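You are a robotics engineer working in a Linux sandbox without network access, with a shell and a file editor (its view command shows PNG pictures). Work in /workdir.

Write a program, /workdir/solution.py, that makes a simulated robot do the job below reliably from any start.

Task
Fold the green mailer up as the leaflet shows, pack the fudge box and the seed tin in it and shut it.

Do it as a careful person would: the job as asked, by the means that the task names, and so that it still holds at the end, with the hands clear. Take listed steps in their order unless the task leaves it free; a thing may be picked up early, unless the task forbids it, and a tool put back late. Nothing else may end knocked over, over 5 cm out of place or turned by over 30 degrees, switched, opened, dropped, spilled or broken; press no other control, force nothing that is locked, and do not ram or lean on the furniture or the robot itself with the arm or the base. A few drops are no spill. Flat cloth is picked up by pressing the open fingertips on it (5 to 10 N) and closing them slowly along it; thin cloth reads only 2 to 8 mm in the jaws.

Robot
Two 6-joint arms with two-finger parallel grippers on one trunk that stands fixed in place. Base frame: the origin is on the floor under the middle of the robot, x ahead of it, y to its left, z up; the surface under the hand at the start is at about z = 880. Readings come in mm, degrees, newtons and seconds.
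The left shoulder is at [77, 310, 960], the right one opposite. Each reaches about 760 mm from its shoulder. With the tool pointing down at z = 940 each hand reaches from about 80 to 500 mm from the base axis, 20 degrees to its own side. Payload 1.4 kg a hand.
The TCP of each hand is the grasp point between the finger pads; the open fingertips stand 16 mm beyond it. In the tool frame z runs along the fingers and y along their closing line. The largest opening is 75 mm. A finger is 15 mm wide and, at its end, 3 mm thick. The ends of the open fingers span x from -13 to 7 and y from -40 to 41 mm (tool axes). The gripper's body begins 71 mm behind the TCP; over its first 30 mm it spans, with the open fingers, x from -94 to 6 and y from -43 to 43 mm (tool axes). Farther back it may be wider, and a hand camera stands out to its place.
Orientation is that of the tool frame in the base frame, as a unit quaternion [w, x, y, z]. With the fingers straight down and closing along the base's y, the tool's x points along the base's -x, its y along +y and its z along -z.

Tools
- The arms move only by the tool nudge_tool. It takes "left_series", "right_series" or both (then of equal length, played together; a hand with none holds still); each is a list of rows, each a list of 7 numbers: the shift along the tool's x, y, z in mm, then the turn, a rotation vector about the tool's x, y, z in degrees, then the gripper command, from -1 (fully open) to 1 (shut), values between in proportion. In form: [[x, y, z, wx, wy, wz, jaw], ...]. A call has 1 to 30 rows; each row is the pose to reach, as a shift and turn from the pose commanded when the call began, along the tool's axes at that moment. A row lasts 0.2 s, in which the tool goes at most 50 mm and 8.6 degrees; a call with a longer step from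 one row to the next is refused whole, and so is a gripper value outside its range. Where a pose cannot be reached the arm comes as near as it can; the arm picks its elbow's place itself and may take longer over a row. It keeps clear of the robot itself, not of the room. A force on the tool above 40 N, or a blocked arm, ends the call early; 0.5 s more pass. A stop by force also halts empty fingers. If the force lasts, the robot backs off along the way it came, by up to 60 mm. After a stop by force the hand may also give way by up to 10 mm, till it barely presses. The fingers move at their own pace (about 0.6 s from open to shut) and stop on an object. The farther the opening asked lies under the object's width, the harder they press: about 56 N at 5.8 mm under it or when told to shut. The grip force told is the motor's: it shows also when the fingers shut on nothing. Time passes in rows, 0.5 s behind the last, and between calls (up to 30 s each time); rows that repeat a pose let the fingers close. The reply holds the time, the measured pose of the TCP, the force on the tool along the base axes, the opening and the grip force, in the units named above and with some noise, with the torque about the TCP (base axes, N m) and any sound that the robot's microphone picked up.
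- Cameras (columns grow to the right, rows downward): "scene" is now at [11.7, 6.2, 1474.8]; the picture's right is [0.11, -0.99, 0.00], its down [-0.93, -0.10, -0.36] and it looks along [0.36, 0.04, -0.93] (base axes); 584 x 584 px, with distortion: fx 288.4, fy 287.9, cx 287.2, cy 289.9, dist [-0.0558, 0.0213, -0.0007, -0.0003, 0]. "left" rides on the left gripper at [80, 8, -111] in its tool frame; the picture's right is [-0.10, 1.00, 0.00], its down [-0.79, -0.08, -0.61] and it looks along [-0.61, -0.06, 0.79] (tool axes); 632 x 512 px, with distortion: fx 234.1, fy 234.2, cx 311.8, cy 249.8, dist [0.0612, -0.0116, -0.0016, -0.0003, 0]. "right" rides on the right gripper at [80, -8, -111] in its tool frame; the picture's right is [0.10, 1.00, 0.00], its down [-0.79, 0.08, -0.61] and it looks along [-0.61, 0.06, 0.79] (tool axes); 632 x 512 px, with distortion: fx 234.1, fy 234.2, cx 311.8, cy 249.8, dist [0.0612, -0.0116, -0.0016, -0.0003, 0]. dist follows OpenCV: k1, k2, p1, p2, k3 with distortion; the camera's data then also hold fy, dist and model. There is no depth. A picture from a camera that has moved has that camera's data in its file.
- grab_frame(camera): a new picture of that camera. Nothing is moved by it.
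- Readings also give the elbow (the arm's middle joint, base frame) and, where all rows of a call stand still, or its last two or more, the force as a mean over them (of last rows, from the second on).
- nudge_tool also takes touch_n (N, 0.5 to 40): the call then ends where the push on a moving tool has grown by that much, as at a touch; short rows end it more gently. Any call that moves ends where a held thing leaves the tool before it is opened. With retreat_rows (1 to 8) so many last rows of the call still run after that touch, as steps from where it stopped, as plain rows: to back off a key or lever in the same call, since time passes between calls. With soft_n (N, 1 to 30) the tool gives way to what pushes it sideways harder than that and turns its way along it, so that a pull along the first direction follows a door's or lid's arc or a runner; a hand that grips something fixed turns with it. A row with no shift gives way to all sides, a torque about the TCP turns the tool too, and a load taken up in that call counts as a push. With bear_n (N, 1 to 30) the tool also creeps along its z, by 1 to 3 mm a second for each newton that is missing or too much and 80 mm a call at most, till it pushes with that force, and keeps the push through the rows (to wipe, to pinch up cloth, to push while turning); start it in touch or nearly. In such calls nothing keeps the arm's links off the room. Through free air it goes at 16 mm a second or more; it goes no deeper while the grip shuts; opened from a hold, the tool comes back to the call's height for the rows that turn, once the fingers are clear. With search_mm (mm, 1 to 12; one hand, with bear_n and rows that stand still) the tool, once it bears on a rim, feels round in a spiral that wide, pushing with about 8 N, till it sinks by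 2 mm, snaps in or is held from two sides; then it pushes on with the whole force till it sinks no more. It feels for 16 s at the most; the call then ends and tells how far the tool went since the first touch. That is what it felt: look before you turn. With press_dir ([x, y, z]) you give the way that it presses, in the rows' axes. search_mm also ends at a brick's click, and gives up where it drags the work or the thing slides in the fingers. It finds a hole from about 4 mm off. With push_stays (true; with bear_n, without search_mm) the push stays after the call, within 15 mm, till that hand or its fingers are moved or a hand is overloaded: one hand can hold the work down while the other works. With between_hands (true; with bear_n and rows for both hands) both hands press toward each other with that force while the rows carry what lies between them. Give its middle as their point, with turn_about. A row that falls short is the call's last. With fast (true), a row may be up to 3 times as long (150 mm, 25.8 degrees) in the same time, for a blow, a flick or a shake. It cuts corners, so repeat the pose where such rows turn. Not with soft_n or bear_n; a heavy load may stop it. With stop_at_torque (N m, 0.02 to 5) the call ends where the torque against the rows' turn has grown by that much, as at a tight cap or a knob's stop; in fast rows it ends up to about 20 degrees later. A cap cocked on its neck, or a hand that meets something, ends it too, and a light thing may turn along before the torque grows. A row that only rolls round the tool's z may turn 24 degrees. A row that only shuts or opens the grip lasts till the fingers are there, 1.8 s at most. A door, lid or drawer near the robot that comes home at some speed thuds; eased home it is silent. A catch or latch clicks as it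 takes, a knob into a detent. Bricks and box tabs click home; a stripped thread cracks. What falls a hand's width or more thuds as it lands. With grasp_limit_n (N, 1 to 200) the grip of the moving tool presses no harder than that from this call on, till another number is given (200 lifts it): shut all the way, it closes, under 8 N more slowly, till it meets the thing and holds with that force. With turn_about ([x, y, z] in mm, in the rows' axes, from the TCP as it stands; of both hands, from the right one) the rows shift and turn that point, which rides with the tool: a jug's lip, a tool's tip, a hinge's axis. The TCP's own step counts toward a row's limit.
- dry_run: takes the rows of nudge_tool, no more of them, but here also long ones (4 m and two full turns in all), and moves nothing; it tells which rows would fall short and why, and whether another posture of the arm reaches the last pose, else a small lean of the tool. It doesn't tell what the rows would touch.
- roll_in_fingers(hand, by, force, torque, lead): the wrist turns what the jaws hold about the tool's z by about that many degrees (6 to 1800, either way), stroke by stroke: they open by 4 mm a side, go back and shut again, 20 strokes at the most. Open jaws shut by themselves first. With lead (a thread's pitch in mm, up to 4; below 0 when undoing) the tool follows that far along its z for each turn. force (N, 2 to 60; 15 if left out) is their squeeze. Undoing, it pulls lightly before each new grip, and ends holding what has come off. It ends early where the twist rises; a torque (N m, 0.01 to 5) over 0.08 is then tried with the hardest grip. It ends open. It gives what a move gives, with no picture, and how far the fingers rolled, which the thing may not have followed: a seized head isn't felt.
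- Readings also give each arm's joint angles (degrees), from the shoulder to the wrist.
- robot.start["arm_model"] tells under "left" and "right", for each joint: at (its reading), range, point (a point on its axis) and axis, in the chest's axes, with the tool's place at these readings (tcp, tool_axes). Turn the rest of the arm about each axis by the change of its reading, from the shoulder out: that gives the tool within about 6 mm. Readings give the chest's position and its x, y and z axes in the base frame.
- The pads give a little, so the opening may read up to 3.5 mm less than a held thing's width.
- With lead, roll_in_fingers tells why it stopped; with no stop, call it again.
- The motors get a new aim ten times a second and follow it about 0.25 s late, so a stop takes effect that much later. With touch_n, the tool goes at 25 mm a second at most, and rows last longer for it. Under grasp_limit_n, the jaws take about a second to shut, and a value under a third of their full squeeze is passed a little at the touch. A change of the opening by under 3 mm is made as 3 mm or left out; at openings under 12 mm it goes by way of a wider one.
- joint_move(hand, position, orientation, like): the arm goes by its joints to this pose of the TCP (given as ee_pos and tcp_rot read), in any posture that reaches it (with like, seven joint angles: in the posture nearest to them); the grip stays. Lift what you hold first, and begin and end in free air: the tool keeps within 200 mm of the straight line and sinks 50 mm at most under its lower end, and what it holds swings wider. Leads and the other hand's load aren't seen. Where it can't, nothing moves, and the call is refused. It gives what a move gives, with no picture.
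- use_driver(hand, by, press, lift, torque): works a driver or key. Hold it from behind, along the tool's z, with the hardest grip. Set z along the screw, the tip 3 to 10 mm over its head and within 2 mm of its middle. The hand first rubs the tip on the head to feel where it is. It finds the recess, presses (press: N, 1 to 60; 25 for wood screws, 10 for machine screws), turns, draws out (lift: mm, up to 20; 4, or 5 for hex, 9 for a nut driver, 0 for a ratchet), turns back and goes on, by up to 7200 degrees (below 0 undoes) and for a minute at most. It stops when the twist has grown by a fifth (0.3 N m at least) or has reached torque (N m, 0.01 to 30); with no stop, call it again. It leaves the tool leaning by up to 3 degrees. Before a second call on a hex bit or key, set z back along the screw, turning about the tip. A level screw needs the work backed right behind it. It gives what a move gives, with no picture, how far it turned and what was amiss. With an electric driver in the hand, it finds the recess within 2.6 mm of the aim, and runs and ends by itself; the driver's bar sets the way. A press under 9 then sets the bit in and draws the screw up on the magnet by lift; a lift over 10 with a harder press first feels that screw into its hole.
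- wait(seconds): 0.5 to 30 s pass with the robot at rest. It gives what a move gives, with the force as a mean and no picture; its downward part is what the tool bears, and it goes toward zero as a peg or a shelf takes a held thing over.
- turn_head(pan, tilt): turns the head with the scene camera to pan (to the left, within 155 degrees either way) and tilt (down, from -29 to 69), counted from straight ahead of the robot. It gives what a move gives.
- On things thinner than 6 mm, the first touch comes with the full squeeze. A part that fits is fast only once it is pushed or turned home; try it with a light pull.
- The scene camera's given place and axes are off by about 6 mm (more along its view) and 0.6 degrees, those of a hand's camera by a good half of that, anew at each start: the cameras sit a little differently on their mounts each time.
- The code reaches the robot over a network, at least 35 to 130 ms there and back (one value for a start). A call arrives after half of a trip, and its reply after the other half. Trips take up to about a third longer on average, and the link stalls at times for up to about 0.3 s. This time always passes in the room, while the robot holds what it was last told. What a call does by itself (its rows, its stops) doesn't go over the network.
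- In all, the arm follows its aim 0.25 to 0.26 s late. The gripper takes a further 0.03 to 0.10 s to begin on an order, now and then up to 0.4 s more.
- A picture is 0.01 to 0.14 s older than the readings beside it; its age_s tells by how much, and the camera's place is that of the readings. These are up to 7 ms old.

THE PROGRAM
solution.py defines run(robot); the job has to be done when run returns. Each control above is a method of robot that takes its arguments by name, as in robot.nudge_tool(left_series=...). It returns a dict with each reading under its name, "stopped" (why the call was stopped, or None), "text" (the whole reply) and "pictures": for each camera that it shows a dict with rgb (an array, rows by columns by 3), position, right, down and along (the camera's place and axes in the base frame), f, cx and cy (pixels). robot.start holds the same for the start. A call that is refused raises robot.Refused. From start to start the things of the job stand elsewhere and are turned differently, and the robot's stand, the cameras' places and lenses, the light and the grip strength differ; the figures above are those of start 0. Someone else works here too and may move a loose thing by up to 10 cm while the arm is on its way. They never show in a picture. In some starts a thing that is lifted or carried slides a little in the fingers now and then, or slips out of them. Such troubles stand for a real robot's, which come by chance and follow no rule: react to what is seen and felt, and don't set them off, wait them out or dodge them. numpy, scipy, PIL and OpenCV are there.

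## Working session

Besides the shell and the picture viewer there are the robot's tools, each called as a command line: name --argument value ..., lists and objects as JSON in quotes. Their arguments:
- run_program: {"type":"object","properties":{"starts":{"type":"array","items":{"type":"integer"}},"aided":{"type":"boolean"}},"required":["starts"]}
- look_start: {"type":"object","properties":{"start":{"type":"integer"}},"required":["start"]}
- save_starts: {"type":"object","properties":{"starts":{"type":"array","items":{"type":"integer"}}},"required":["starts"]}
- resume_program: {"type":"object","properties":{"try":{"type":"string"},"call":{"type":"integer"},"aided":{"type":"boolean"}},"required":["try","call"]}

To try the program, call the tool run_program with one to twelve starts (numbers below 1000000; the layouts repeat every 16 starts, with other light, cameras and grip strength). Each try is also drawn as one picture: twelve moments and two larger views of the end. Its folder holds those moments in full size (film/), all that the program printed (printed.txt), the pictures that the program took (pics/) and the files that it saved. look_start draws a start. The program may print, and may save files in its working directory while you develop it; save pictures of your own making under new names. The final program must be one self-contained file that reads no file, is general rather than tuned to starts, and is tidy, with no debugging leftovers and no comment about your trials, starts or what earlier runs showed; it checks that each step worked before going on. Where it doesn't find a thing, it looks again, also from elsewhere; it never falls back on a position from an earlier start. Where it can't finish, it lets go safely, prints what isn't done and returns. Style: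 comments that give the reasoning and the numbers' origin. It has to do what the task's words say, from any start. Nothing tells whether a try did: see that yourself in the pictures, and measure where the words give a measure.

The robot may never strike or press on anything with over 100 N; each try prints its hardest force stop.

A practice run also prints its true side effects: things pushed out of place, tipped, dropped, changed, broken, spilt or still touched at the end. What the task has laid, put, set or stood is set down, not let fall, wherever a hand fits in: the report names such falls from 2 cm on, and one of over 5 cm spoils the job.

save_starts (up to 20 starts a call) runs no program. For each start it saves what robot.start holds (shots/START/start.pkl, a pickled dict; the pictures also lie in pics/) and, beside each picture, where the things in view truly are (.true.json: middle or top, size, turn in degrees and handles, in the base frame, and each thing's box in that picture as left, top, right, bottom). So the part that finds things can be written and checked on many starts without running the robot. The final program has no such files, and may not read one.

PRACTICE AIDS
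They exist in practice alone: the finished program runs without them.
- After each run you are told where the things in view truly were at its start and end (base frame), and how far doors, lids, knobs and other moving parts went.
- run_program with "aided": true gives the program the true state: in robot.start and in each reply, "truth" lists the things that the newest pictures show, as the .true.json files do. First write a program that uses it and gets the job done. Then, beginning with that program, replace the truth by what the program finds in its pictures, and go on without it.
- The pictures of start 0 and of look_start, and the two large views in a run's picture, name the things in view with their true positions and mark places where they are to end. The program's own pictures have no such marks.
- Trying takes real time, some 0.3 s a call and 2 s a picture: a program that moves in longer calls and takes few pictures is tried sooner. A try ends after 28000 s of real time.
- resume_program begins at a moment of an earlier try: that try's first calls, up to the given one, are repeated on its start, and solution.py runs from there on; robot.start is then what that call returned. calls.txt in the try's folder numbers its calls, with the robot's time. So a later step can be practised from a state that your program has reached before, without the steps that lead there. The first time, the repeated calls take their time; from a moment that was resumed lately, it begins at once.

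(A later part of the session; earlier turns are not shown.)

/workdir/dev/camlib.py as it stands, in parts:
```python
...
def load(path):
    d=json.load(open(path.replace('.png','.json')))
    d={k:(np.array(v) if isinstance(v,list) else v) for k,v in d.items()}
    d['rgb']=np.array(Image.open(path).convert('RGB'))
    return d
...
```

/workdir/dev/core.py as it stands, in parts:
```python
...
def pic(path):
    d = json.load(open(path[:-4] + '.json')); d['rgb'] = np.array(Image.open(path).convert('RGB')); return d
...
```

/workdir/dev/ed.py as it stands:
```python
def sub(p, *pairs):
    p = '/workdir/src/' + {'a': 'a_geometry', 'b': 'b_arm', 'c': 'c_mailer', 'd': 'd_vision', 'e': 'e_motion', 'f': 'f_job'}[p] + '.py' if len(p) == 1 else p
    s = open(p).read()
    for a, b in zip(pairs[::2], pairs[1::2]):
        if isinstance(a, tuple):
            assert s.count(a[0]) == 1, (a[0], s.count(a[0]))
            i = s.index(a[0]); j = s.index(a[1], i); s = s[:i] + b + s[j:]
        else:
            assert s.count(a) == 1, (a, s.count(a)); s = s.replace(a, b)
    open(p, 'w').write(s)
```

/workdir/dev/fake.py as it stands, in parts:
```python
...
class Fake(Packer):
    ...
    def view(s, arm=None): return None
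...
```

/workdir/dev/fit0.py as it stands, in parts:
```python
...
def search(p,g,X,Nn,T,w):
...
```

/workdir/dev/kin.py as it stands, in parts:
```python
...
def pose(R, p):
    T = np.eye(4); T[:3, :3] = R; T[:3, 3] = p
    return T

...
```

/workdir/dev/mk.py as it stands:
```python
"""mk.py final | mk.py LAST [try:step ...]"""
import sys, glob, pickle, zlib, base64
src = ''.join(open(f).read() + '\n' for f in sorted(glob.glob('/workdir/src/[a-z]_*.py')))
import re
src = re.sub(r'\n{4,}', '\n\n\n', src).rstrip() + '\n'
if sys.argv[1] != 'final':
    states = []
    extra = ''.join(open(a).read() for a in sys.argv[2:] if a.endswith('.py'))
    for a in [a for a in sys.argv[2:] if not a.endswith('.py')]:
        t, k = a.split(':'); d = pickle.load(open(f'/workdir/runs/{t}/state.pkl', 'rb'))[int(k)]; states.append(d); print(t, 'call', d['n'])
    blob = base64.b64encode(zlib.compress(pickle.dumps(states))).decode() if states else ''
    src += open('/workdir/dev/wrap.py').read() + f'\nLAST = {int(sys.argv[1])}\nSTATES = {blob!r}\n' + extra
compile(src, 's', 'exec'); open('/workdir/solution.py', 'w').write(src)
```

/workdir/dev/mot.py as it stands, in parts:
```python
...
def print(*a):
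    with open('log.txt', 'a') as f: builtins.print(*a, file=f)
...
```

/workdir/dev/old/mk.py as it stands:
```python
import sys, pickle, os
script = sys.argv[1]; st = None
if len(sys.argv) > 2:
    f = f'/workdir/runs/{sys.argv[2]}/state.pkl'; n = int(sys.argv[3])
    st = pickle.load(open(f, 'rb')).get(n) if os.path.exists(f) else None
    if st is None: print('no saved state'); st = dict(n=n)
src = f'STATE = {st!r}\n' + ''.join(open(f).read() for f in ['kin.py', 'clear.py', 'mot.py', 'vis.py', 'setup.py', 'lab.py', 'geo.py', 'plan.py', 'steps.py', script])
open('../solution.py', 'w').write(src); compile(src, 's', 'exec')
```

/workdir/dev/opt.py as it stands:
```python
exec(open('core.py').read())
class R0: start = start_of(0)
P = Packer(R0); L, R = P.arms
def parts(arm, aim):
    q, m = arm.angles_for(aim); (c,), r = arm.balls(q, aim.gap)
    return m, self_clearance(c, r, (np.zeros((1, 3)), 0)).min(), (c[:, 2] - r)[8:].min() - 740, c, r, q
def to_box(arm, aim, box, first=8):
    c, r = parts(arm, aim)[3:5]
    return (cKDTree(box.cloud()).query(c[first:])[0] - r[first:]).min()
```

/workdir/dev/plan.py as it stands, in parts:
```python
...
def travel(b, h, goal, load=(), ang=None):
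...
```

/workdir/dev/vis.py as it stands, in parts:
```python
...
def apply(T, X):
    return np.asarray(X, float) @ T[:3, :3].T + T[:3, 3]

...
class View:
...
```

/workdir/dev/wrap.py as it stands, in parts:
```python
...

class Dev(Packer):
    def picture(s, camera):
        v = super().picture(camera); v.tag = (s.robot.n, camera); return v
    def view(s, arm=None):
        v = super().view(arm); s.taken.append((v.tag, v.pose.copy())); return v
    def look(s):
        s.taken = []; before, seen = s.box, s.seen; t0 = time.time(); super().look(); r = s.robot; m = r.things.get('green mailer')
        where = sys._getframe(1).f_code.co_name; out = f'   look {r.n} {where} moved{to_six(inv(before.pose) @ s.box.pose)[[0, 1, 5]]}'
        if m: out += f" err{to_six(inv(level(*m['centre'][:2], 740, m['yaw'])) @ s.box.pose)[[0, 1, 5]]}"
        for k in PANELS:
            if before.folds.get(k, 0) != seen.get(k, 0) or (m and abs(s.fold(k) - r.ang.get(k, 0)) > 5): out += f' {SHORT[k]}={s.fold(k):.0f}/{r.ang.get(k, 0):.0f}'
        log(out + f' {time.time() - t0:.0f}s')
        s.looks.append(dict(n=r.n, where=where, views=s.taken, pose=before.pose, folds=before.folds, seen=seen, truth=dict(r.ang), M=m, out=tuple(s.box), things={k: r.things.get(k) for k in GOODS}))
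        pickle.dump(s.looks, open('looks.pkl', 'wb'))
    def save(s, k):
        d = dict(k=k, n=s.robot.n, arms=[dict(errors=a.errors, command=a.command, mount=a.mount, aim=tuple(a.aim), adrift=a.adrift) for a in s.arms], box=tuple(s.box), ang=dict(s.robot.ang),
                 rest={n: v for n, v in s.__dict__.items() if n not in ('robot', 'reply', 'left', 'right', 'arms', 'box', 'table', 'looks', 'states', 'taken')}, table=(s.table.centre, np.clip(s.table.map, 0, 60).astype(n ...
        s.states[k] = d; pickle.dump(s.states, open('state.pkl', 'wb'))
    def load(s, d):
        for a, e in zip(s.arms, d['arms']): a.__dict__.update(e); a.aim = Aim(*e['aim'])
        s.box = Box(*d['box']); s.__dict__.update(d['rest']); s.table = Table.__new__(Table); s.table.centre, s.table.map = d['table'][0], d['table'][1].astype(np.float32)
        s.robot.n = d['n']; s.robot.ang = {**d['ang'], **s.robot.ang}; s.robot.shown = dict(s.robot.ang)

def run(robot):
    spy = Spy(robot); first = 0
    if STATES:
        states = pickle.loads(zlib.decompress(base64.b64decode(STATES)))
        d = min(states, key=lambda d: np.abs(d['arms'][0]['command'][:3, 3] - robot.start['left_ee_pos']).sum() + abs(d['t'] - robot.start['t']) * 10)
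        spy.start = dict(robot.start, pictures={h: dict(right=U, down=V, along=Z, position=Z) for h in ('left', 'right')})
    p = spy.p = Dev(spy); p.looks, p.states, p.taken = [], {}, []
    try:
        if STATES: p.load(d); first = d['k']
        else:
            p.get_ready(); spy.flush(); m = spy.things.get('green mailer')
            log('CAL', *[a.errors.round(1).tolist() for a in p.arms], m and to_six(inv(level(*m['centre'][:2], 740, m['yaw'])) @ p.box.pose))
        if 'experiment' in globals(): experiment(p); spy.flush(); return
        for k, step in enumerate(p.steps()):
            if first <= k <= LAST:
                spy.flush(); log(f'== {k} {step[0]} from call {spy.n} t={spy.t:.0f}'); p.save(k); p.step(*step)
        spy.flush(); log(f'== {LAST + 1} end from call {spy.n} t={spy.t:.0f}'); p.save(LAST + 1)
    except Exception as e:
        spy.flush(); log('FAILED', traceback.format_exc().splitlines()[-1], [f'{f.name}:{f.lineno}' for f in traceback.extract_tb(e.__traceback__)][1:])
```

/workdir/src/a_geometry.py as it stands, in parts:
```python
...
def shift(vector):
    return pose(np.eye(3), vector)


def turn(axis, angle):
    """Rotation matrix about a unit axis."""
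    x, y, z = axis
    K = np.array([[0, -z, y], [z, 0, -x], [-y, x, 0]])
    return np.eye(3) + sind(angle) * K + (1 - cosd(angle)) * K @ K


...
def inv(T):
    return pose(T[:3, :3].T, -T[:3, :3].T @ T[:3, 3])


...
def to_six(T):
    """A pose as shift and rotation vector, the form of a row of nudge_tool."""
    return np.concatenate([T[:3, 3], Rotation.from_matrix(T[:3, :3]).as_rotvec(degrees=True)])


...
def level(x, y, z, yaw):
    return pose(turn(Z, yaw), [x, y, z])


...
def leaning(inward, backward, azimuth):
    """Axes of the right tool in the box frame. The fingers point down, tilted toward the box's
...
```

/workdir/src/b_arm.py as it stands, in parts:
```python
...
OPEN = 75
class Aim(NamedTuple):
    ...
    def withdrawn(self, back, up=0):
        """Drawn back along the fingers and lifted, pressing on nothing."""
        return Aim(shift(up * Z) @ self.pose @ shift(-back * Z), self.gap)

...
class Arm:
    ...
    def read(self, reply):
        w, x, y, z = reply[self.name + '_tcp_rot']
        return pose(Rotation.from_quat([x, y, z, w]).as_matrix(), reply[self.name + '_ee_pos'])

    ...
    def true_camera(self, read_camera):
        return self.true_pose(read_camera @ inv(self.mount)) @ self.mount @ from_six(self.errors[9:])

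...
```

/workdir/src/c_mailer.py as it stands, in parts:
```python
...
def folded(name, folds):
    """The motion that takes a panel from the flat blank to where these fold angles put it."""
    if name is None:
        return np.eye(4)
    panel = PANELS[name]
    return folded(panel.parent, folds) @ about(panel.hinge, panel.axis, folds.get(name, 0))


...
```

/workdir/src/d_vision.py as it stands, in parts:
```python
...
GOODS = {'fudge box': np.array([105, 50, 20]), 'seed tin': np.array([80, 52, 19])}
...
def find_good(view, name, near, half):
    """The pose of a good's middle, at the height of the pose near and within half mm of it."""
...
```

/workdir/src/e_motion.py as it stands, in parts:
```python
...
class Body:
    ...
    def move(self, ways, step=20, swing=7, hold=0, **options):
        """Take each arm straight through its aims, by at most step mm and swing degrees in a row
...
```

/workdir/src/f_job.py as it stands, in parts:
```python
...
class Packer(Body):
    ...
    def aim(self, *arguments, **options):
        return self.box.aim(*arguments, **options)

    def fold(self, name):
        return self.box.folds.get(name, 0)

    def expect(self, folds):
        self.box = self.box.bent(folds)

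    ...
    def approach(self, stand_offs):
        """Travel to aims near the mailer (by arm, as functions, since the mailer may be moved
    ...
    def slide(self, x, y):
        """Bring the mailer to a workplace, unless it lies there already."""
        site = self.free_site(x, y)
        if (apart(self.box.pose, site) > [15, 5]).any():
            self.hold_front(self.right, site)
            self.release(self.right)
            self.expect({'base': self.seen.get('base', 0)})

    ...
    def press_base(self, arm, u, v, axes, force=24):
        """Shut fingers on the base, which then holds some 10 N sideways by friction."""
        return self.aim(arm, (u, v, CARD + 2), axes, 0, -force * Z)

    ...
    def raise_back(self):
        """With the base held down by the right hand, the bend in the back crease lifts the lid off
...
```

```bash
cd /workdir/dev; cat > /tmp/e.py <<'E'
from ed import sub
sub('f', ('''    def raise_back(self):''', '''    # ------------------------------------------------------------------------------ ears and sides'''),
'''    def raise_back(self):
        """With the base held down by the right hand, the bend in the back crease lifts the lid off
        the table. One left finger goes under it from the side and swings lid and back wall over."""
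        left, right = self.left, self.right

        def under_lid(angle, force=1.5, u=90, lid=None):
            # The pad lies only 25 degrees off the lid, or it would wedge the wing up instead. The
            # hand rolls with the lid, which keeps the other finger off it.
            axes = (turn(Z, angle / 9 - 30) @ turn(V, -25) @ turn(U, 0.62 * angle)
                    @ np.column_stack([-V, Z, -U]))
            # The lid's own crease gives by about a tenth of the wall's angle.
            frame = folded('lid', {'back': angle, 'lid': angle / 10 if lid is None else lid})
            point = apply(frame, (u, 222, -np.interp(angle, [0, 30], [-5, 3])))
            return self.aim(left, point + OPEN / 2 * axes[:, 1], axes, OPEN, force * frame[:3, 2])

        def press(u):
            return self.press_base(right, u, -32, leaning(30, 0, -110))

        start = self.fold('back')
        self.slide(355, 130)
        # At first the finger would lift the base, so that is held. Later the lid sweeps over the
        # base, and holding the side panel next to it is enough.
        stages = [(45, 76, 32, 0), (178, 130, 52, 20)][int(start > 25):]
        start = max(start - 12, 0)
        self.approach({right: lambda: press(stages[0][0]).withdrawn(0, 75),
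                       left: lambda: under_lid(start, 0, 180).withdrawn(0, 35)})
        way = [under_lid(start, 0, 175), under_lid(start, 0)]
        self.expect({'base': 0, 'back': 68, 'lid': 3, 'left wing': 12})
        for u, top, rest, hold in stages:
            self.travel(right, press(u).withdrawn(0, 75))
            self.move({right: [press(u).withdrawn(0, 4), press(u)]}, step=25)
            self.move({left: way + [under_lid(angle) for angle in np.linspace(start, top, 9)[1:]]},
                      step=25, hold=hold)
            self.move({left: [under_lid(angle, 0, lid=2) for angle in np.linspace(top, rest, 5)[1:]]},
                      step=30)
            self.move({right: [press(u).withdrawn(0, 75)]}, step=30)
            start, way = rest, []
        self.move({left: [left.aim.withdrawn(90)]}, step=30)

''')
E
python3 -c "exec(open('/tmp/e.py').read())"; python3 mk.py 3 059_start0:1 059_start13:1 059_start4:1 059_start8:1
```

```text
059_start0 call 56
059_start13 call 57
059_start4 call 57
059_start8 call 126
```

resume_program --try "059_start0" --call 56 --aided true

```text
start 0: the program ran to its end; ended at 195 s after 71 calls; force stops 0; side effects: none; picture: runs/060_start0/film.png
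truly, at the start (base frame, mm): green mailer middle [352.0, 92.0, 741.0], turned -76.0 degrees; fudge box middle [465.0, -228.0, 759.0], turned 94.0 degrees; green mailer inside top [356.0, 93.0, 743.0], turned -76.0 degrees; seed tin middle [565.0, -226.0, 758.0], turned 87.0 degrees; coffee bean beaker middle [390.0, -600.0, 920.0], turned 90.0 degrees; sponge middle [535.0, -505.0, 896.0]; green mailer left inner wall middle [299.0, 298.0, 741.0], turned to 0.0 degrees (shut 90.0, open 0.0); green mailer left wall top middle [308.0, 263.0, 741.0], turned to 0.0 degrees (shut 90.0, open 0.0); green mailer left outer wall middle [317.0, 229.0, 741.0], turned to 0.0 degrees (shut 90.0, open 0.0); green mailer left back ear middle [413.0, 247.0, 741.0], turned to 0.0 degrees (shut 90.0, open 0.0); green mailer left front ear middle [224.0, 198.0, 741.0], turned to -0.0 degrees (shut 90.0, open 0.0); green mailer left lid wing middle [513.0, 259.0, 741.0], turned to 0.0 degrees (shut 90.0, open 0.0); gift board middle [515.0, -227.0, 744.0], turned 91.0 degrees
truly, at the end (base frame, mm): green mailer middle [387.0, 131.0, 741.0], turned -90.0 degrees; fudge box middle [465.0, -228.0, 759.0], turned 94.0 degrees; green mailer inside top [391.0, 131.0, 743.0], turned -90.0 degrees; seed tin middle [565.0, -226.0, 758.0], turned 87.0 degrees; green mailer right lid wing middle [519.0, 9.0, 855.0], turned to 0.0 degrees (shut 90.0, open 0.0); green mailer right back ear middle [443.0, 23.0, 783.0], turned to 84.9 degrees (shut 90.0, open 0.0); green mailer right inner wall middle [386.0, -82.0, 742.0], turned to 0.5 degrees (shut 90.0, open 0.0); green mailer right wall top middle [386.0, -46.0, 742.0], turned to -0.5 degrees (shut 90.0, open 0.0); green mailer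 left front ear middle [349.0, 234.0, 775.0], turned to 92.9 degrees (shut 90.0, open 0.0); green mailer right front ear middle [348.0, 24.0, 775.0], turned to 85.6 degrees (shut 90.0, open 0.0); green mailer right outer wall middle [387.0, -10.0, 742.0], turned to 0.2 degrees (shut 90.0, open 0.0); green mailer left back ear middle [444.0, 238.0, 784.0], turned to 85.7 degrees (shut 90.0, open 0.0); green mailer left lid wing middle [515.0, 251.0, 858.0], turned to 13.6 degrees (shut 90.0, open 0.0); green mailer left wall top middle [388.0, 307.0, 742.0], turned to -0.0 degrees (shut 90.0, open 0.0); green mailer left outer wall middle [387.0, 272.0, 742.0], turned to 0.0 degrees (shut 90.0, open 0.0); green mailer left inner wall middle [388.0, 343.0, 742.0], turned to -0.0 degrees (shut 90.0, open 0.0)
truly, parts that move: green mailer left inner wall turns from 90 (shut) to 0 (open) degrees: 0 at the start, 0 to 0 on the way, -0 at the end; green mailer left wall top turns from 90 (shut) to 0 (open) degrees: 0 at the start, -0.1 to 0 on the way, -0 at the end; green mailer left outer wall turns from 90 (shut) to 0 (open) degrees: 0 at the start, 0 to 3.6 on the way, 0 at the end; green mailer left back ear turns from 90 (shut) to 0 (open) degrees: 0 at the start, 0 to 159 on the way, 85.7 at the end; green mailer left front ear turns from 90 (shut) to 0 (open) degrees: -0 at the start, -33.8 to 172 on the way, 92.9 at the end; green mailer left lid wing turns from 90 (shut) to 0 (open) degrees: 0 at the start, 0 to 22.3 on the way, 13.6 at the end; green mailer right inner wall turns from 90 (shut) to 0 (open) degrees: 0 at the start, 0 to 0.6 on the way, 0.5 at the end; green mailer right front ear turns from 90 (shut) to 0 (open) degrees: -0 at the start, -33.8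 to 156.6 on the way, 85.6 at the end
```

```bash
cd /workdir; dev/lg | grep -v 'travel:\|feel_table' | head -70
```

```text
/workdir/runs/060_start0
== 1 raise the back wall from call 56 t=87
   look 60 approach moved[-1.1 -0.5 -0. ] err[-0.2 -1.9  0.5] TILT=6/0 RFE=-4/-15 11s
[61 92] pinch:978<hold_front r[128 -44 44] d[1 1 -1] F[0 0 1] w2.2 M[356 91 748]-75/6 FR=82
[62 94] hold_front:1051<slide r[74 -68 32] d[1 0 0] F[4 -3 2] w2.2 M[355 130 742]-90/1 FR=87
[63 95] hold_front:1052<slide r[76 -69 30] d[-1 1 0] F[0 -1 12] w2.2 M[354 129 742]-91
[64 97] release:839<slide r[102 -71 87] d[1 0 1] F[-3 2 -1] w38.2 M[355 129 749]-91/6
   look 69 approach moved[-0.6 -1.7 -0.5] err[-1.6 -1.8  0.5] TILT=6/0 RFE=-5/-15 6s
[71 106] raise_back:1190 r[56 -36 -3] d[-11 4 8] F[4 -2 26] w0.0 M[354 129 741]-91 FR=85
[72 111] raise_back:1191 l[-73 78 173] d[3 -2 4] F[-2 4 0] w75.0 M[356 128 741]-91 LW=22 BA=77 LI=7
[73 113] raise_back:1193 l[-72 194 115] d[1 0 -1] F[0 -5 1] w75.0 M[356 129 741]-91 LW=18 BA=40 LI=2
[74 115] raise_back:1195 r[46 -32 78] d[-1 0 2] F[0 1 -2] w0.0 M[354 125 742]-91
[76 118] raise_back:1190 r[189 -36 -1] d[-11 4 6] F[3 0 28] w0.0
[77 124] raise_back:1191 l[-80 -79 112] d[3 -1 3] F[0 3 0] w75.0 M[339 130 742]-86 LW=14 LI=5
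[78 126] raise_back:1191 l[-80 -79 112] d[3 -1 3] F[-1 2 0] w75.0
[79 129] raise_back:1193 l[-70 149 153] d[0 2 -1] F[1 -6 0] w75.0 BA=62 LI=0
[80 130] raise_back:1195 r[179 -31 77] d[-1 -1 3] F[-1 2 -3] w0.0 M[339 129 742]-86
[81 132] raise_back:1197 l[-144 117 188] d[0 0 2] F[3 -3 -1] w75.0
   look 86 step moved[  2.9 -15.1   4.2] err[ 1.1 -0.9 -0.3] TILT=0/0 BA=62/62 LI=1/0 LW=15/14 RFE=-7/-15 7s
== 2 fold the left ears in from call 86 t=136
   look 90 approach moved[-0.6 -0.5  0.1] err[ 0.5 -1.4 -0.2] 6s
[91 143] pinch:978<hold_front r[81 -116 31] d[0 1 -1] F[2 0 1] w2.2 M[338 128 742]-87 FR=87
[92 145] hold_front:1051<fold_left_ears r[76 -68 33] d[-1 0 -1] F[3 -4 0] w2.2 M[389 130 743]-91/1
[93 145] hold_front:1052<fold_left_ears r[77 -69 30] d[-2 1 0] F[-1 1 11] w2.2 M[389 129 742]-91
   look 97 approach moved[ 0.5 -2.1 -0.9] err[-0.5 -1.1  0.1] 8s
[98 152] fold_ears:1217<fold_left_ears l[-59 61 30] d[0 -2 -2] F[0 -3 2] w0.0 M[389 128 742]-91 LBE=159
[99 154] fold_ears:1220<fold_left_ears l[-189 -18 46] d[-1 -2 -1] F[1 -3 1] w0.0 LBE=86
[100 158] fold_ears:1217<fold_left_ears l[-60 -48 20] d[1 1 2] F[-4 3 -1] w0.0 M[388 129 742]-91 LFE=172
[101 160] fold_ears:1220<fold_left_ears l[-189 -20 46] d[-1 0 -1] F[3 -3 2] w0.0 LFE=93
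[102 162] release:839<fold_left_ears r[103 -67 87] d[1 0 1] F[-4 2 -1] w38.2 M[388 129 741]-91 FR=86
   look 107 step moved[ 1.2 -0.7  0.3] err[ 0.7 -0.8  0.4] LFE=86/93 LBE=85/86 6s
== 3 fold the right ears in from call 107 t=165
   look 111 approach moved[ 0.2  0.5 -0.2] err[ 1.  -0.3  0.1] LFE=86/93 6s
[112 173] pinch:978<hold_front l[-74 -68 31] d[-1 0 -1] F[-1 -2 1] w2.2 M[388 129 742]-90 BA=61
[113 174] hold_front:1052<fold_right_ears l[-75 -68 31] d[0 0 -1] F[0 0 10] w2.2 FR=87
   look 117 approach moved[-1.3 -0.6  0.7] err[-0.4 -0.9 -0.2] LFE=87/93 7s
[118 181] fold_ears:1217<fold_right_ears r[60 62 31] d[-1 -3 -3] F[3 -3 3] w0.0 M[388 132 742]-89 RBE=158
[119 184] fold_ears:1220<fold_right_ears r[190 -19 46] d[0 -1 -1] F[-1 2 -1] w0.0 RBE=85
[120 188] fold_ears:1217<fold_right_ears r[61 -47 21] d[-3 -1 1] F[0 7 -1] w0.0 M[387 131 742]-90 RFE=157
[121 190] fold_ears:1220<fold_right_ears r[190 -20 45] d[0 0 0] F[-2 4 -3] w0.0 RFE=86
[122 192] release:839<fold_right_ears l[-103 -70 87] d[0 1 1] F[0 1 -4] w38.2 M[387 131 741]-90
   look 127 step moved[-1.8 -0.4  0.1] err[-0.2 -0.2 -0.1] LFE=87/93 RFE=89/86 RBE=86/85 7s
== 4 end from call 127 t=195
```

```bash
cd /workdir/dev; python3 - <<'E'
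from ed import sub
sub('f', '(178, 130, 52, 20)', '(178, 136, 54, 20)')
sub('wrap.py', "p.save(k); p.step(*step)", "p.save(k); p.step(*step)")
s = open('wrap.py').read()
if 'GOES' not in s:
    s = s.replace("class Dev(Packer):\n", "GOES = 3\nclass Dev(Packer):\n    def step(s, what, action, done):\n        n = [0]\n        def counted():\n            n[0] += 1\n            if n[0] > GOES: raise RuntimeError('no more goes')\n            action()\n        super().step(what, counted, done)\n")
    open('wrap.py', 'w').write(s)
E
echo "GOES = 1" > g1x.py; echo "GOES = 2" > g2x.py; python3 mk.py 9 060_start0:4 g1x.py
```

```text
060_start0 call 127
```

resume_program --try "060_start0" --call 127 --aided true

```text
start 0: the program ran to its end; ended at 343 s after 110 calls; force stops 0; side effects: seed tin was let fall 4 cm into its place; picture: runs/061_start0/film.png
truly, at the start (base frame, mm): green mailer middle [352.0, 92.0, 741.0], turned -76.0 degrees; fudge box middle [465.0, -228.0, 759.0], turned 94.0 degrees; green mailer inside top [356.0, 93.0, 743.0], turned -76.0 degrees; seed tin middle [565.0, -226.0, 758.0], turned 87.0 degrees; coffee bean beaker middle [390.0, -600.0, 920.0], turned 90.0 degrees; sponge middle [535.0, -505.0, 896.0]; green mailer left inner wall middle [299.0, 298.0, 741.0], turned to 0.0 degrees (shut 90.0, open 0.0); green mailer left wall top middle [308.0, 263.0, 741.0], turned to 0.0 degrees (shut 90.0, open 0.0); green mailer left outer wall middle [317.0, 229.0, 741.0], turned to 0.0 degrees (shut 90.0, open 0.0); green mailer left back ear middle [413.0, 247.0, 741.0], turned to 0.0 degrees (shut 90.0, open 0.0); green mailer left front ear middle [224.0, 198.0, 741.0], turned to -0.0 degrees (shut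 90.0, open 0.0); green mailer left lid wing middle [513.0, 259.0, 741.0], turned to 0.0 degrees (shut 90.0, open 0.0); gift board middle [515.0, -227.0, 744.0], turned 91.0 degrees
truly, at the end (base frame, mm): green mailer middle [379.0, 76.0, 741.0], turned -89.0 degrees; fudge box middle [379.0, 109.0, 753.0], turned 2.0 degrees; green mailer inside top [383.0, 76.0, 743.0], turned -89.0 degrees; seed tin middle [554.0, -258.0, 758.0], turned 132.0 degrees; green mailer right lid wing middle [453.0, -43.0, 873.0], turned to -0.8 degrees (shut 90.0, open 0.0); green mailer left lid wing middle [426.0, 186.0, 874.0], turned to 62.6 degrees (shut 90.0, open 0.0); green mailer left wall top middle [377.0, 182.0, 807.0], turned to 79.8 degrees (shut 90.0, open 0.0); green mailer right wall top middle [381.0, -29.0, 807.0], turned to 80.4 degrees (shut 90.0, open 0.0); green mailer left front ear middle [340.0, 181.0, 773.0], turned to 89.6 degrees (shut 90.0, open 0.0); green mailer left outer wall middle [377.0, 185.0, 774.0], turned to 89.7 degrees (shut 90.0, open 0.0); green mailer left inner wall middle [377.0, 178.0, 776.0], turned to 99.5 degrees (shut 90.0, open 0.0); green mailer right outer wall middle [381.0, -32.0, 774.0], turned to 89.6 degrees (shut 90.0, open 0.0); green mailer right back ear middle [418.0, -28.0, 773.0], turned to 89.6 degrees (shut 90.0, open 0.0); green mailer right inner wall middle [381.0, -25.0, 776.0], turned to 98.9 degrees (shut 90.0, open 0.0); green mailer left back ear middle [413.0, 182.0, 773.0], turned to 89.6 degrees (shut 90.0, open 0.0); green mailer right front ear middle [344.0, -30.0, 773.0], turned to 89.6 degrees (shut 90.0, open 0.0)
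truly, parts that move: green mailer left inner wall turns from 90 (shut) to 0 (open) degrees: 0 at the start, -9.5 to 106.2 on the way, 99.5 at the end; green mailer left wall top turns from 90 (shut) to 0 (open) degrees: 0 at the start, -7.4 to 98 on the way, 79.8 at the end; green mailer left outer wall turns from 90 (shut) to 0 (open) degrees: 0 at the start, 0 to 90.5 on the way, 89.7 at the end; green mailer left back ear turns from 90 (shut) to 0 (open) degrees: 0 at the start, 0 to 159 on the way, 89.6 at the end; green mailer left front ear turns from 90 (shut) to 0 (open) degrees: -0 at the start, -15 to 172 on the way, 89.6 at the end; green mailer left lid wing turns from 90 (shut) to 0 (open) degrees: 0 at the start, 0 to 155.1 on the way, 62.6 at the end; green mailer right front ear turns from 90 (shut) to 0 (open) degrees: -15 at the start, -15 to 156.6 on the way, 89.6 at the end; green mailer right inner wall turns from 90 (shut) to 0 (open) degrees: -0 at the start, -0 to 110.5 on the way, 98.9 at the end
pack the seed tin: the seed tin is not in the hand
```

```bash
cd /workdir; dev/lg | grep -v 'travel:\|feel_table' | head -120
```

```text
/workdir/runs/061_start0
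== 4 lock the right side from call 127 t=195
   look 131 approach moved[ 0.7 -0.1  0.1] err[ 0.5 -0.4  0. ] LFE=88/93 6s
[132 200] pinch:978<hold_front l[-75 -68 31] d[0 0 -1] F[-1 -1 1] w2.0 M[386 131 742]-90
[133 201] hold_front:1052<lock_right_side l[-76 -68 30] d[1 0 0] F[0 -1 10] w2.0
   look 137 approach moved[ 0.5 -1.3  0.3] err[ 1.  -0.7  0.3] 7s
[138 206] raise_side:1250<lock_right_side l[-83 -72 36] d[1 0 0] F[0 1 3] w2.2 r[266 -21 29] d[-1 1 1] F[1 0 2] w0.0 M[387 135 763]-89/11 LOW=11 FR=78
[139 207] raise_side:1252<lock_right_side r[222 -22 31] d[0 2 -1] F[1 -2 2] w0.0
[140 209] raise_side:1259<lock_right_side l[-77 -73 29] d[1 2 1] F[0 0 3] w2.2 r[96 -21 115] d[1 1 -2] F[3 -4 0] w0.0 M[387 133 741]-89 LOW=1 RIW=7 RFE=91 RWT=8 ROW=91 RBE=92
[141 210] raise_side:1260<lock_right_side l[-77 -65 31] d[1 1 0] F[-2 -2 4] w2.2 r[91 -19 85] d[5 -1 -7] F[2 0 5] w62.7 M[387 134 741]-89 RIW=21 RWT=23 FR=91 RBE=94
[142 212] release:839<lock_right_side l[-105 -64 88] d[1 1 1] F[0 3 -2] w38.2
   look 146 approach moved[-3.  -0.1  0.6] err[ 1.  -1.8 -0.1] RBE=87/94 ROW=89/90 RWT=27/23 RIW=19/22 7s
[147 218] pinch:978<lock_right_side l[-109 49 62] d[0 1 -1] F[-1 -3 1] w2.0
[148 221] lock_right_side:1302<counted l[-109 20 43] d[0 2 2] F[0 1 4] w2.0 RBE=90
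   look 151 lock_right_side moved[-0.4  0.5  0.3] err[ 0.6 -1.3  0.2] BA=91/91 6s
[152 223] roll_over:1269<lock_right_side r[82 -20 46] d[1 0 -1] F[0 2 2] w62.7 M[387 135 741]-89 RIW=30 RWT=72 BA=91 FR=89
[153 224] roll_over:1271<lock_right_side r[88 -18 19] d[4 -2 -4] F[3 -4 4] w39.1 M[387 136 741]-89 RIW=48 RWT=99
[154 225] roll_over:1274<lock_right_side r[92 -18 13] d[7 -2 -3] F[2 -2 4] w29.4 RIW=60
[155 227] roll_over:1275<lock_right_side r[100 -18 13] d[2 -2 -3] F[1 -1 4] w8.3 M[387 138 741]-90 RIW=110 RWT=70 FR=87
[156 229] roll_over:1279<lock_right_side r[102 -19 7] d[3 -1 2] F[0 0 6] w9.4 RIW=102 RWT=78
[157 231] roll_over:1281<lock_right_side r[105 -21 23] d[0 1 2] F[0 0 -1] w30.4
[158 233] release:839<lock_right_side r[105 -39 85] d[0 0 2] F[1 0 -2] w38.4
[159 235] release:839<lock_right_side l[-110 -6 104] d[-1 0 1] F[0 0 -4] w35.0
   look 164 step moved[-3.6 -0.5 -0.5] err[ 1.  -1.8  0.6] FR=87/87 BA=89/91 RFE=86/90 RBE=84/90 RWT=85/78 RIW=100/101 5s
== 5 lock the left side from call 164 t=240
   look 168 approach moved[-0.1  1.5  0.4] err[ 0.9 -0.3  1.1] RBE=84/90 RWT=85/78 4s
[169 247] pinch:978<hold_right_side r[105 -20 26] d[0 0 -1] F[1 -2 2] w8.7 M[386 137 741]-89
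[170 248] hold_right_side:1314<lock_left_side r[105 -21 26] d[0 1 -1] F[-3 2 9] w8.7 M[386 137 742]-89
   look 174 approach moved[-0.1  0.2 -0.2] err[-0.2  0.8 -0.2] RBE=84/90 RWT=85/79 5s
[175 252] raise_side:1250<lock_left_side l[-264 -20 8] d[-1 0 -2] F[2 -2 1] w0.0 r[109 -20 27] d[0 0 -1] F[-1 -1 0] w8.7 M[387 136 756]-89/7
[176 253] raise_side:1252<lock_left_side l[-222 -22 5] d[0 2 1] F[-3 2 -4] w0.0
[177 256] raise_side:1259<lock_left_side l[-116 -12 101] d[19 -8 12] F[-13 4 -2] w0.0 r[115 -21 25] d[-9 1 1] F[4 3 12] w9.0 M[390 126 743]-90/1 LIW=-10 LWT=-7 LOW=83 LBE=89 LW=37 RIW=100 RWT=81
   >> heard: click, click
[178 257] raise_side:1260<lock_left_side l[-105 -14 75] d[9 -6 3] F[-11 -1 5] w62.9 r[118 -21 25] d[-12 1 1] F[9 -2 8] w9.0 M[389 122 741]-90 LIW=8 LWT=15 LOW=90 LBE=92 LW=146
   look 181 lock_left_side moved[17.3  5.3 -1.4] err[ 2.   3.4 -0.6] LFE=87/92 LBE=84/92 LOW=94/90 LWT=15/15 LIW=10/8 LW=13/146 RBE=84/90 7s
[182 259] roll_over:1269<lock_left_side l[-85 -21 46] d[2 1 -1] F[-1 -1 3] w60.2 M[389 123 741]-90 LIW=11 LWT=92 LW=140
[183 261] roll_over:1271<lock_left_side l[-94 -21 15] d[2 1 0] F[-2 -3 3] w38.9 M[390 125 741]-90 LIW=53 LWT=98 LOW=89 LBE=90 LFE=90 LW=155
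[184 263] roll_over:1274<lock_left_side l[-99 -21 12] d[0 1 -2] F[-3 -4 5] w29.6 LIW=63
[185 264] roll_over:1275<lock_left_side l[-107 -21 11] d[5 1 -1] F[-3 -1 6] w8.7 M[390 124 741]-90 LIW=106 LWT=74 LW=142
[186 266] roll_over:1279<lock_left_side l[-108 -22 8] d[3 2 1] F[-2 -1 12] w9.2 LIW=101 LWT=80
   >> heard: click, click
[187 267] roll_over:1281<lock_left_side l[-108 -24 23] d[3 4 2] F[0 -1 -2] w30.3 M[391 126 741]-90 LW=146
[188 269] release:839<lock_left_side l[-106 -40 86] d[1 1 1] F[0 0 -2] w38.1 M[391 127 741]-90 LW=97
[190 275] lock_left_side:1330<counted r[85 -23 26] d[3 0 -1] F[-4 3 4] w8.7 M[379 77 743]-89/1 FR=89
[191 277] release:839<lock_left_side r[89 -41 86] d[0 0 2] F[2 0 -2] w37.6 M[379 76 741]-89
   look 196 step moved[-20.8  -7.4   1.5] err[ 0.1 -1.4  0.5] FR=89/89 BA=88/90 LFE=82/90 LBE=80/90 LWT=84/80 LIW=103/100 LW=13/63 RFE=84/90 RBE=83/90 RWT=86/80 5s
== 6 pack the fudge box from call 196 t=282
[202 291] pack:1382<counted r[304 77 15] d[-1 1 -1] F[1 -3 1] w74.6
[203 294] pack:1384<counted r[304 78 14] d[0 0 0] F[1 3 2] w49.0
[204 295] pack:1386<counted r[304 77 77] d[0 1 2] F[0 3 -4] w49.0
   look 208 pack moved[0.1 1.9 0.9] err[0.2 0.5 1.5] LFE=81/90 LBE=81/90 LW=14/63 RFE=83/90 RBE=82/90 RWT=87/80 5s
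[209 301] pack:1391<counted r[-33 0 12] d[-1 2 -4] F[1 -3 6] w49.0
[210 303] pack:1392<counted r[-34 -1 13] d[0 3 -5] F[0 0 1] w62.7
[211 304] pack:1393<counted r[-34 -7 79] d[0 0 2] F[3 -1 -1] w62.7
   look 216 step moved[-0.6 -2.1 -1. ] err[-0.3 -1.6  0.5] LFE=82/90 LBE=80/90 LW=14/63 RFE=83/90 RBE=82/90 RWT=86/80 5s
== 7 pack the seed tin from call 217 t=309
[223 318] pack:1382<counted r[315 180 15] d[0 0 -1] F[0 -1 1] w74.8
[224 321] pack:1384<counted r[315 181 13] d[0 0 1] F[-1 -3 -1] w51.9
[225 322] pack:1386<counted r[314 180 77] d[0 0 2] F[1 8 -1] w52.2
   >> stopped in row 1 (right hand): the held thing left the tool; the commanded pose is now the measured one
!! pack the seed tin: the seed tin is not in the hand
[230 335] release:839 l[-208 -37 231] d[0 -1 -2] F[1 -1 -2] w75.0
[231 337] release:839 r[38 -36 156] d[0 0 3] F[0 0 -2] w38.1
   look 236 step moved[ 0.4 -0.1 -0.1] err[ 0.1 -1.7  0.3] LFE=82/90 LBE=80/90 LW=14/63 RFE=83/90 RBE=83/90 RWT=85/80 4s
FAILED RuntimeError: no more goes ['step:1607', 'step:902', 'counted:1605']
```

```bash
cd /workdir; tail -22 runs/061_start0/calls.txt | cut -c1-200; grep -n -A3 '^\[22[4-7]' runs/061_start0/log.txt | cut -c1-200; ls runs/061_start0/pics | tail -14; grep -n -B1 -A22 'def pack' dev/steps.py | cut -c1-240
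```

```text
216 309.6 s grab_frame
217 310.1 s grab_frame
218 310.2 s grab_frame
219 313.0 s nudge_tool
220 313.1 s grab_frame
221 316.4 s nudge_tool
222 316.5 s grab_frame
223 318.3 s nudge_tool
224 320.7 s nudge_tool
225 321.9 s nudge_tool
226 324.0 s nudge_tool
227 330.7 s nudge_tool
228 332.1 s nudge_tool
229 332.9 s joint_move
230 334.7 s nudge_tool
231 336.7 s nudge_tool
232 338.1 s nudge_tool
233 342.0 s nudge_tool
234 342.1 s grab_frame
235 342.2 s grab_frame
236 342.3 s grab_frame
237 342.8 s grab_frame
74:[224 321] pack:1384<counted r[315 181 13] d[0 0 1] F[-1 -3 -1] w51.9
75:[225 322] pack:1386<counted r[314 180 77] d[0 0 2] F[1 8 -1] w52.2
76:[226 324] travel:825<pack r[312 180 80] d[0 0 0] F[0 1 0] w19.9
77-   >> stopped in row 1 (right hand): the held thing left the tool; the commanded pose is now the measured one
78:[227 331] travel:825<pack r[54 -7 115] d[0 1 1] F[1 0 1] w0.0
79-[228 332] travel:825<pack r[38 1 107] d[0 1 1] F[3 0 1] w0.0
80-!! pack the seed tin: the seed tin is not in the hand
81-[229 333] travel:829<pack r[38 2 107] d[0 0 0] F[1 -1 -1] w0.0
248_scene.json
248_scene.png
250_scene.json
250_scene.png
252_right.json
252_right.png
265_scene.json
265_scene.png
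266_left.json
266_left.png
267_right.json
267_right.png
268_scene.json
268_scene.png
44-def lift(T, d): return pose(np.eye(3), [0, 0, d]) @ T
45:def pack(b, h, M, name, u):
46-    t = b.truth[name]; R = orient(0, 28, -90); load = [(x, 0, 12 - 0.5 * x, 32) for x in (-30, 0, 30)]
47-    G = max((flat_pose(*t['centre'][:2], t['yaw'] + f - 90, t['foot_top_z'][0]) @ ftip(R, [0, 0, 5]) for f in (0, 180)), key=lambda T: ik(h, T)[1])
48-    travel(b, h, (back(G, 40, 30), -1)); b.snap(h)
49-    b.go(**{h: [lift(G, 25), G]}, step=25, hold=1); b.say('at item', hands=[h]); print('   wanted', apply(G, [0, 0, 16]))
50-    b.go(**{h: [(G, 1)]}, grasp_limit_n=9); b.say('gripped', hands=[h]); print(b.r[h + '_finger_force'])
51-    b.go(**{h: [lift(G, 60)]}, step=30); b.snap(h)
52-    G = M @ ftip(R, [u, 2, 3 + 6])
53-    travel(b, h, lift(G, 75), load); b.snap(h)
54-    b.go(**{h: [lift(G, 15), lift(G, -1)]}, step=20, hold=1); b.say('set', M, [h])
55-    b.go(**{h: [(lift(G, -1), J(63))] * 2}, grasp_limit_n=200)
56-    b.go(**{h: [back(G, 20, 50)]}, step=30); b.snap(h); b.say('packed', M, [h]); print(apply(inv(mailer(b)), b.truth[name]['centre']), b.truth[name]['yaw'], b.truth[name]['tilt'])
57-def onlid(a, s, d, lid=0): return apply(frames({'back': 89, 'lid': lid})['lid'], [-a, 131.5 + s, d]) * [-1, 1, 1] + [0, 0, 1.45]
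58-def onflap(a, lid, flap, d, off): return apply(frames({'back': 89, 'lid': lid, 'flap': flap})['flap'], [a, 261.5 + d, -off]) + [0, 0, 1.45]
59-def pinch_flap(b, h, M):
60-    H = Side(h, M); G = H(onflap(60, 0, 0, 25, 0), (50, 0, 0))
61-    travel(b, h, (back(G, 60), J(50))); b.go(**{h: [G, (G, 1)]}, step=25, hold=2); b.say('flap pinched', M, [h])
62-FORK = {'right': (75, 30, 190), 'left': (55, 10, 0)}
63-def fork(b, h, M):
64-    H = Side(h, M); o = FORK[h]; G = lambda a, d, w=62: H(onlid(a, 62, d), o, w=w)
65-    travel(b, h, G(175, -48))
66-    b.go(**{h: [G(140, -48), G(130, -10), G(100, 8)]}, step=18); b.say('wing 90', M, [h])
67-    b.go(**{h: [G(68, 8)]}, step=12); b.say('wing 135', M, [h])
```

View /workdir/runs/061_start0/film.png

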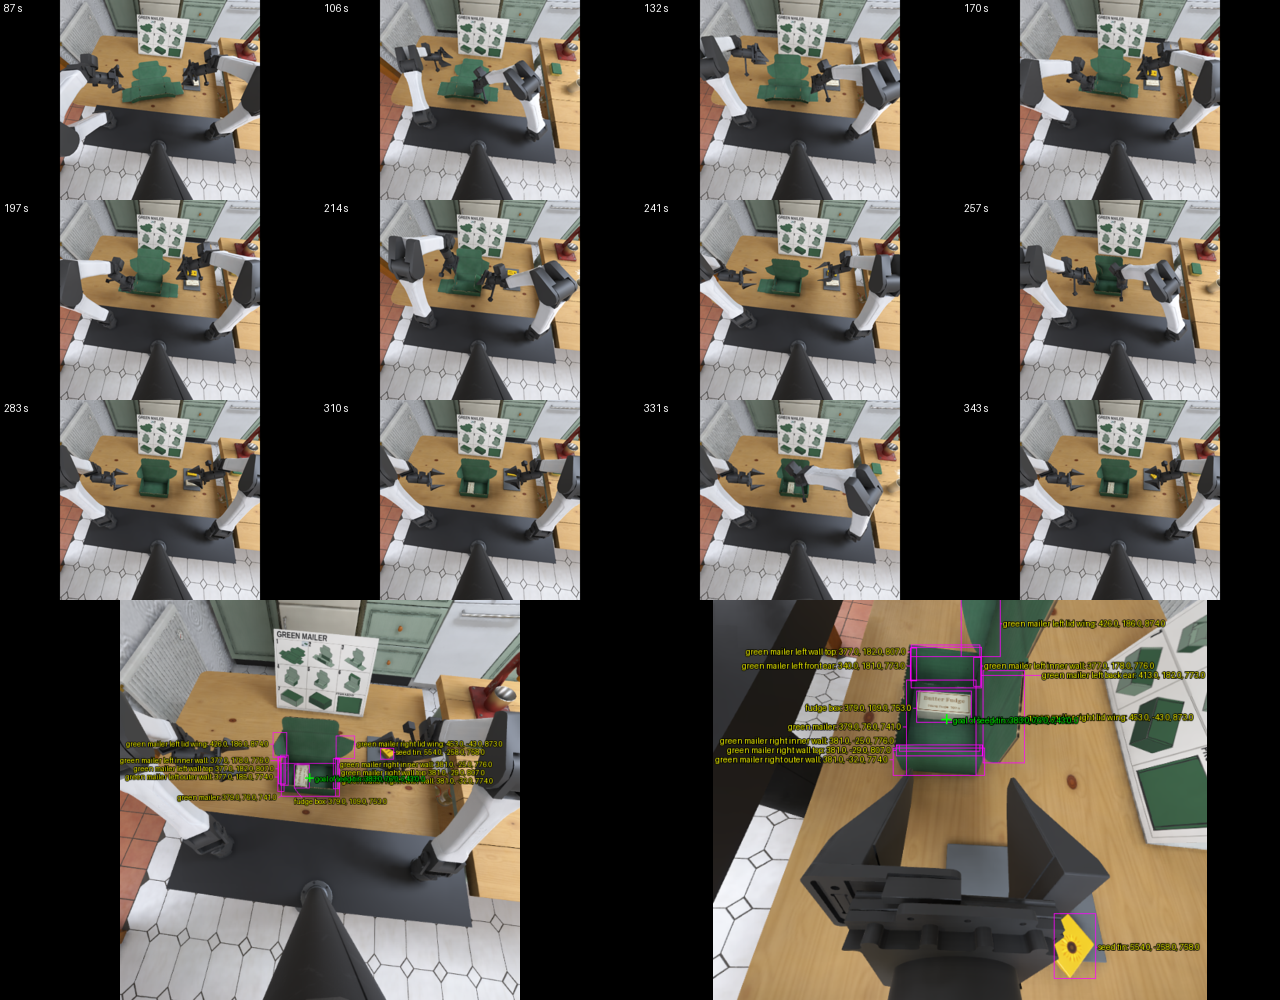

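```bash
cd /workdir; ls runs/061_start0/pics | tr '\n' ' ' | tail -c 700; python3 - <<'E'
from PIL import Image
import glob
fs = sorted(glob.glob('/workdir/runs/061_start0/pics/*right.png'))[-5:]
print(fs)
ims = [Image.open(f) for f in ['/workdir/runs/061_start0/pics/252_right.png'] + fs[:1]]
W = Image.new('RGB', (1264, 512))
for k, im in enumerate(ims): W.paste(im, (632 * k, 0))
W.save('/workdir/v/a.png')
E
```

```text
 202_left.png 203_right.json 203_right.png 208_scene.json 208_scene.png 209_left.json 209_left.png 210_right.json 210_right.png 224_scene.json 224_scene.png 225_left.json 225_left.png 226_right.json 226_right.png 227_scene.json 227_scene.png 229_scene.json 229_scene.png 231_right.json 231_right.png 236_scene.json 236_scene.png 237_left.json 237_left.png 238_right.json 238_right.png 244_scene.json 244_scene.png 245_left.json 245_left.png 246_right.json 246_right.png 247_scene.json 247_scene.png 248_scene.json 248_scene.png 250_scene.json 250_scene.png 252_right.json 252_right.png 265_scene.json 265_scene.png 266_left.json 266_left.png 267_right.json 267_right.png 268_scene.json 268_scene.png ['/workdir/runs/061_start0/pics/231_right.png', '/workdir/runs/061_start0/pics/238_right.png', '/workdir/runs/061_start0/pics/246_right.png', '/workdir/runs/061_start0/pics/252_right.png', '/workdir/runs/061_start0/pics/267_right.png']
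```

View /workdir/v/a.png

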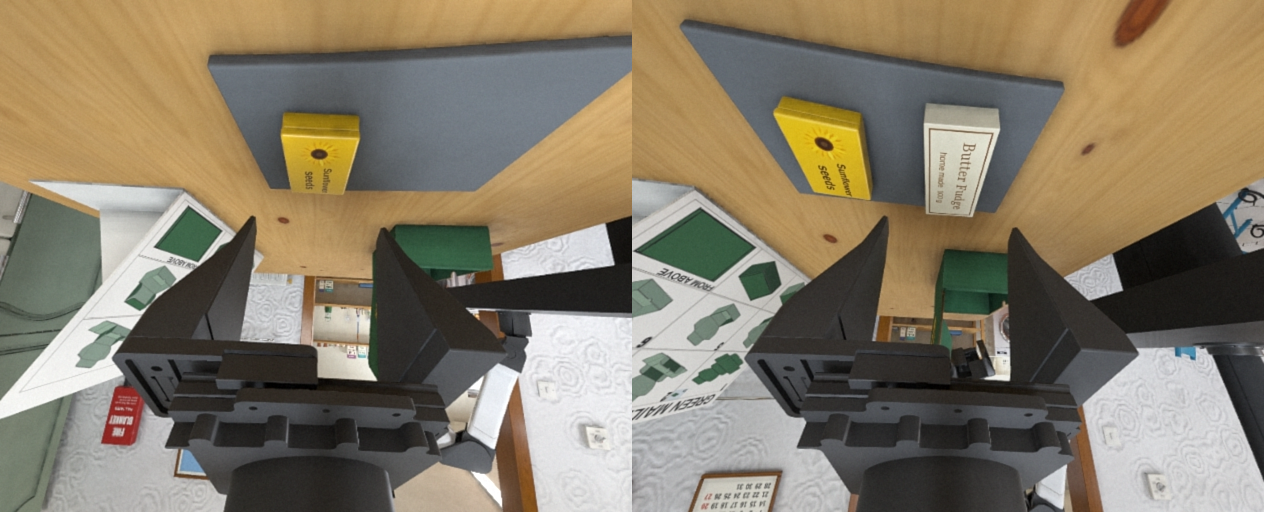

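```bash
cd /workdir/dev; export OMP_NUM_THREADS=1 OPENBLAS_NUM_THREADS=1; cat > g5.py <<'E'
exec(open('opt.py').read())
d = pickle.load(open('/workdir/runs/061_start0/state.pkl', 'rb'))[6]
for a, e in zip(P.arms, d['arms']): a.__dict__.update(e)
def find2(view, name, near, half):
    own = view.goods[name].astype(np.uint8)
    blot = int(6 * view.focal[0] / np.linalg.norm(near[:3, 3] - view.pose[:3, 3])) // 2 * 2 + 3
    votes = 2 * cv2.morphologyEx(own, cv2.MORPH_CLOSE, np.ones((blot, blot))).astype(np.float32) - 1
    ring = np.array([(1, 1), (-1, 1), (-1, -1), (1, -1)])
    faces = [np.insert(ring, k, s, axis=1) * GOODS[name] / 2 for k in range(3) for s in (-1, 1)]
    rough = search(view, votes, near, faces, half, np.arange(-90, 90, 10), 4)[1]
    return search(view, votes, rough, faces, 9, np.arange(-9, 10, 1.5), 1.5)
T = {'fudge box': level(465, -228, 759, 94), 'seed tin': level(565, -226, 758.5, 87)}
ims = []
for f, name in (('231_right', 'fudge box'), ('231_right', 'seed tin'), ('252_right', 'seed tin'), ('229_scene', 'fudge box'), ('229_scene', 'seed tin'), ('250_scene', 'seed tin')):
    v = View(pic(f'/workdir/runs/061_start0/pics/{f}.png'))
    v.pose = R.true_camera(v.pose) if 'right' in f else v.pose @ d['rest']['scene_error']
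    near = shift([20, 10, 0]) @ T[name]
    a = find_good(v, name, near, 100); s, b = find2(v, name, near, 100)
    print(f, name, None if a is None else to_six(inv(T[name]) @ a)[[0, 1, 5]], round(s, 2), to_six(inv(T[name]) @ b)[[0, 1, 5]])
E
python3 g5.py; cat g4.py | head -30
```

```text
231_right fudge box [1.6 1.4 0. ] 0.85 [ 3.5 -0.7  0. ]
231_right seed tin [17.7 -3.1  0. ] 0.9 [ 5.   0.3 -1. ]
252_right seed tin [-7.4 -1.9  1.5] 0.88 [ 2.1 -1.4 -1.5]
229_scene fudge box [-5.  -7.7  0. ] 0.72 [-5.7 -9.1 -2.5]
229_scene seed tin [-1.8 -4.1 -4.5] 0.85 [-1.7 -5.6  0. ]
250_scene seed tin [-1.9 -2.6 -4.5] 0.85 [-1.7 -5.6  0. ]
exec(open('core.py').read())
def things(p):
    tr = json.load(open(p)); tr = tr if isinstance(tr, list) else tr['things']; return {t['name']: t for t in tr}
rows = []
for st in (6, 7, 4, 5):
    T = things(glob.glob(f'/workdir/shots/{st}/pics/*scene.true.json')[0])
    v = View(pic(sorted(glob.glob(f'/workdir/runs/047_start{st}/pics/*scene.png'))[1]))
    c = (np.array(T['seed tin']['centre']) + T['fudge box']['centre']) / 2
    im = v.from_above(v.rgb, c, 1.2, 105); r, g, b = np.moveaxis(im, 2, 0)
    rows.append(np.vstack([im, np.repeat(np.clip((g - b) / (g + b + 20) * 400, 0, 255)[..., None], 3, 2)]))
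for f in ('317', '330'):
    im = cv2.resize(pic(f'/workdir/runs/038_start0/pics/{f}_right.png')['rgb'].astype(np.float32)[:422, 150:480], (211, 211)); r, g, b = np.moveaxis(im, 2, 0)
    rows.append(np.vstack([im, np.repeat(np.clip((g - b) / (g + b + 20) * 400, 0, 255)[..., None], 3, 2)]))
Image.fromarray(np.hstack(rows).astype(np.uint8)).save('../v/m.png')
```

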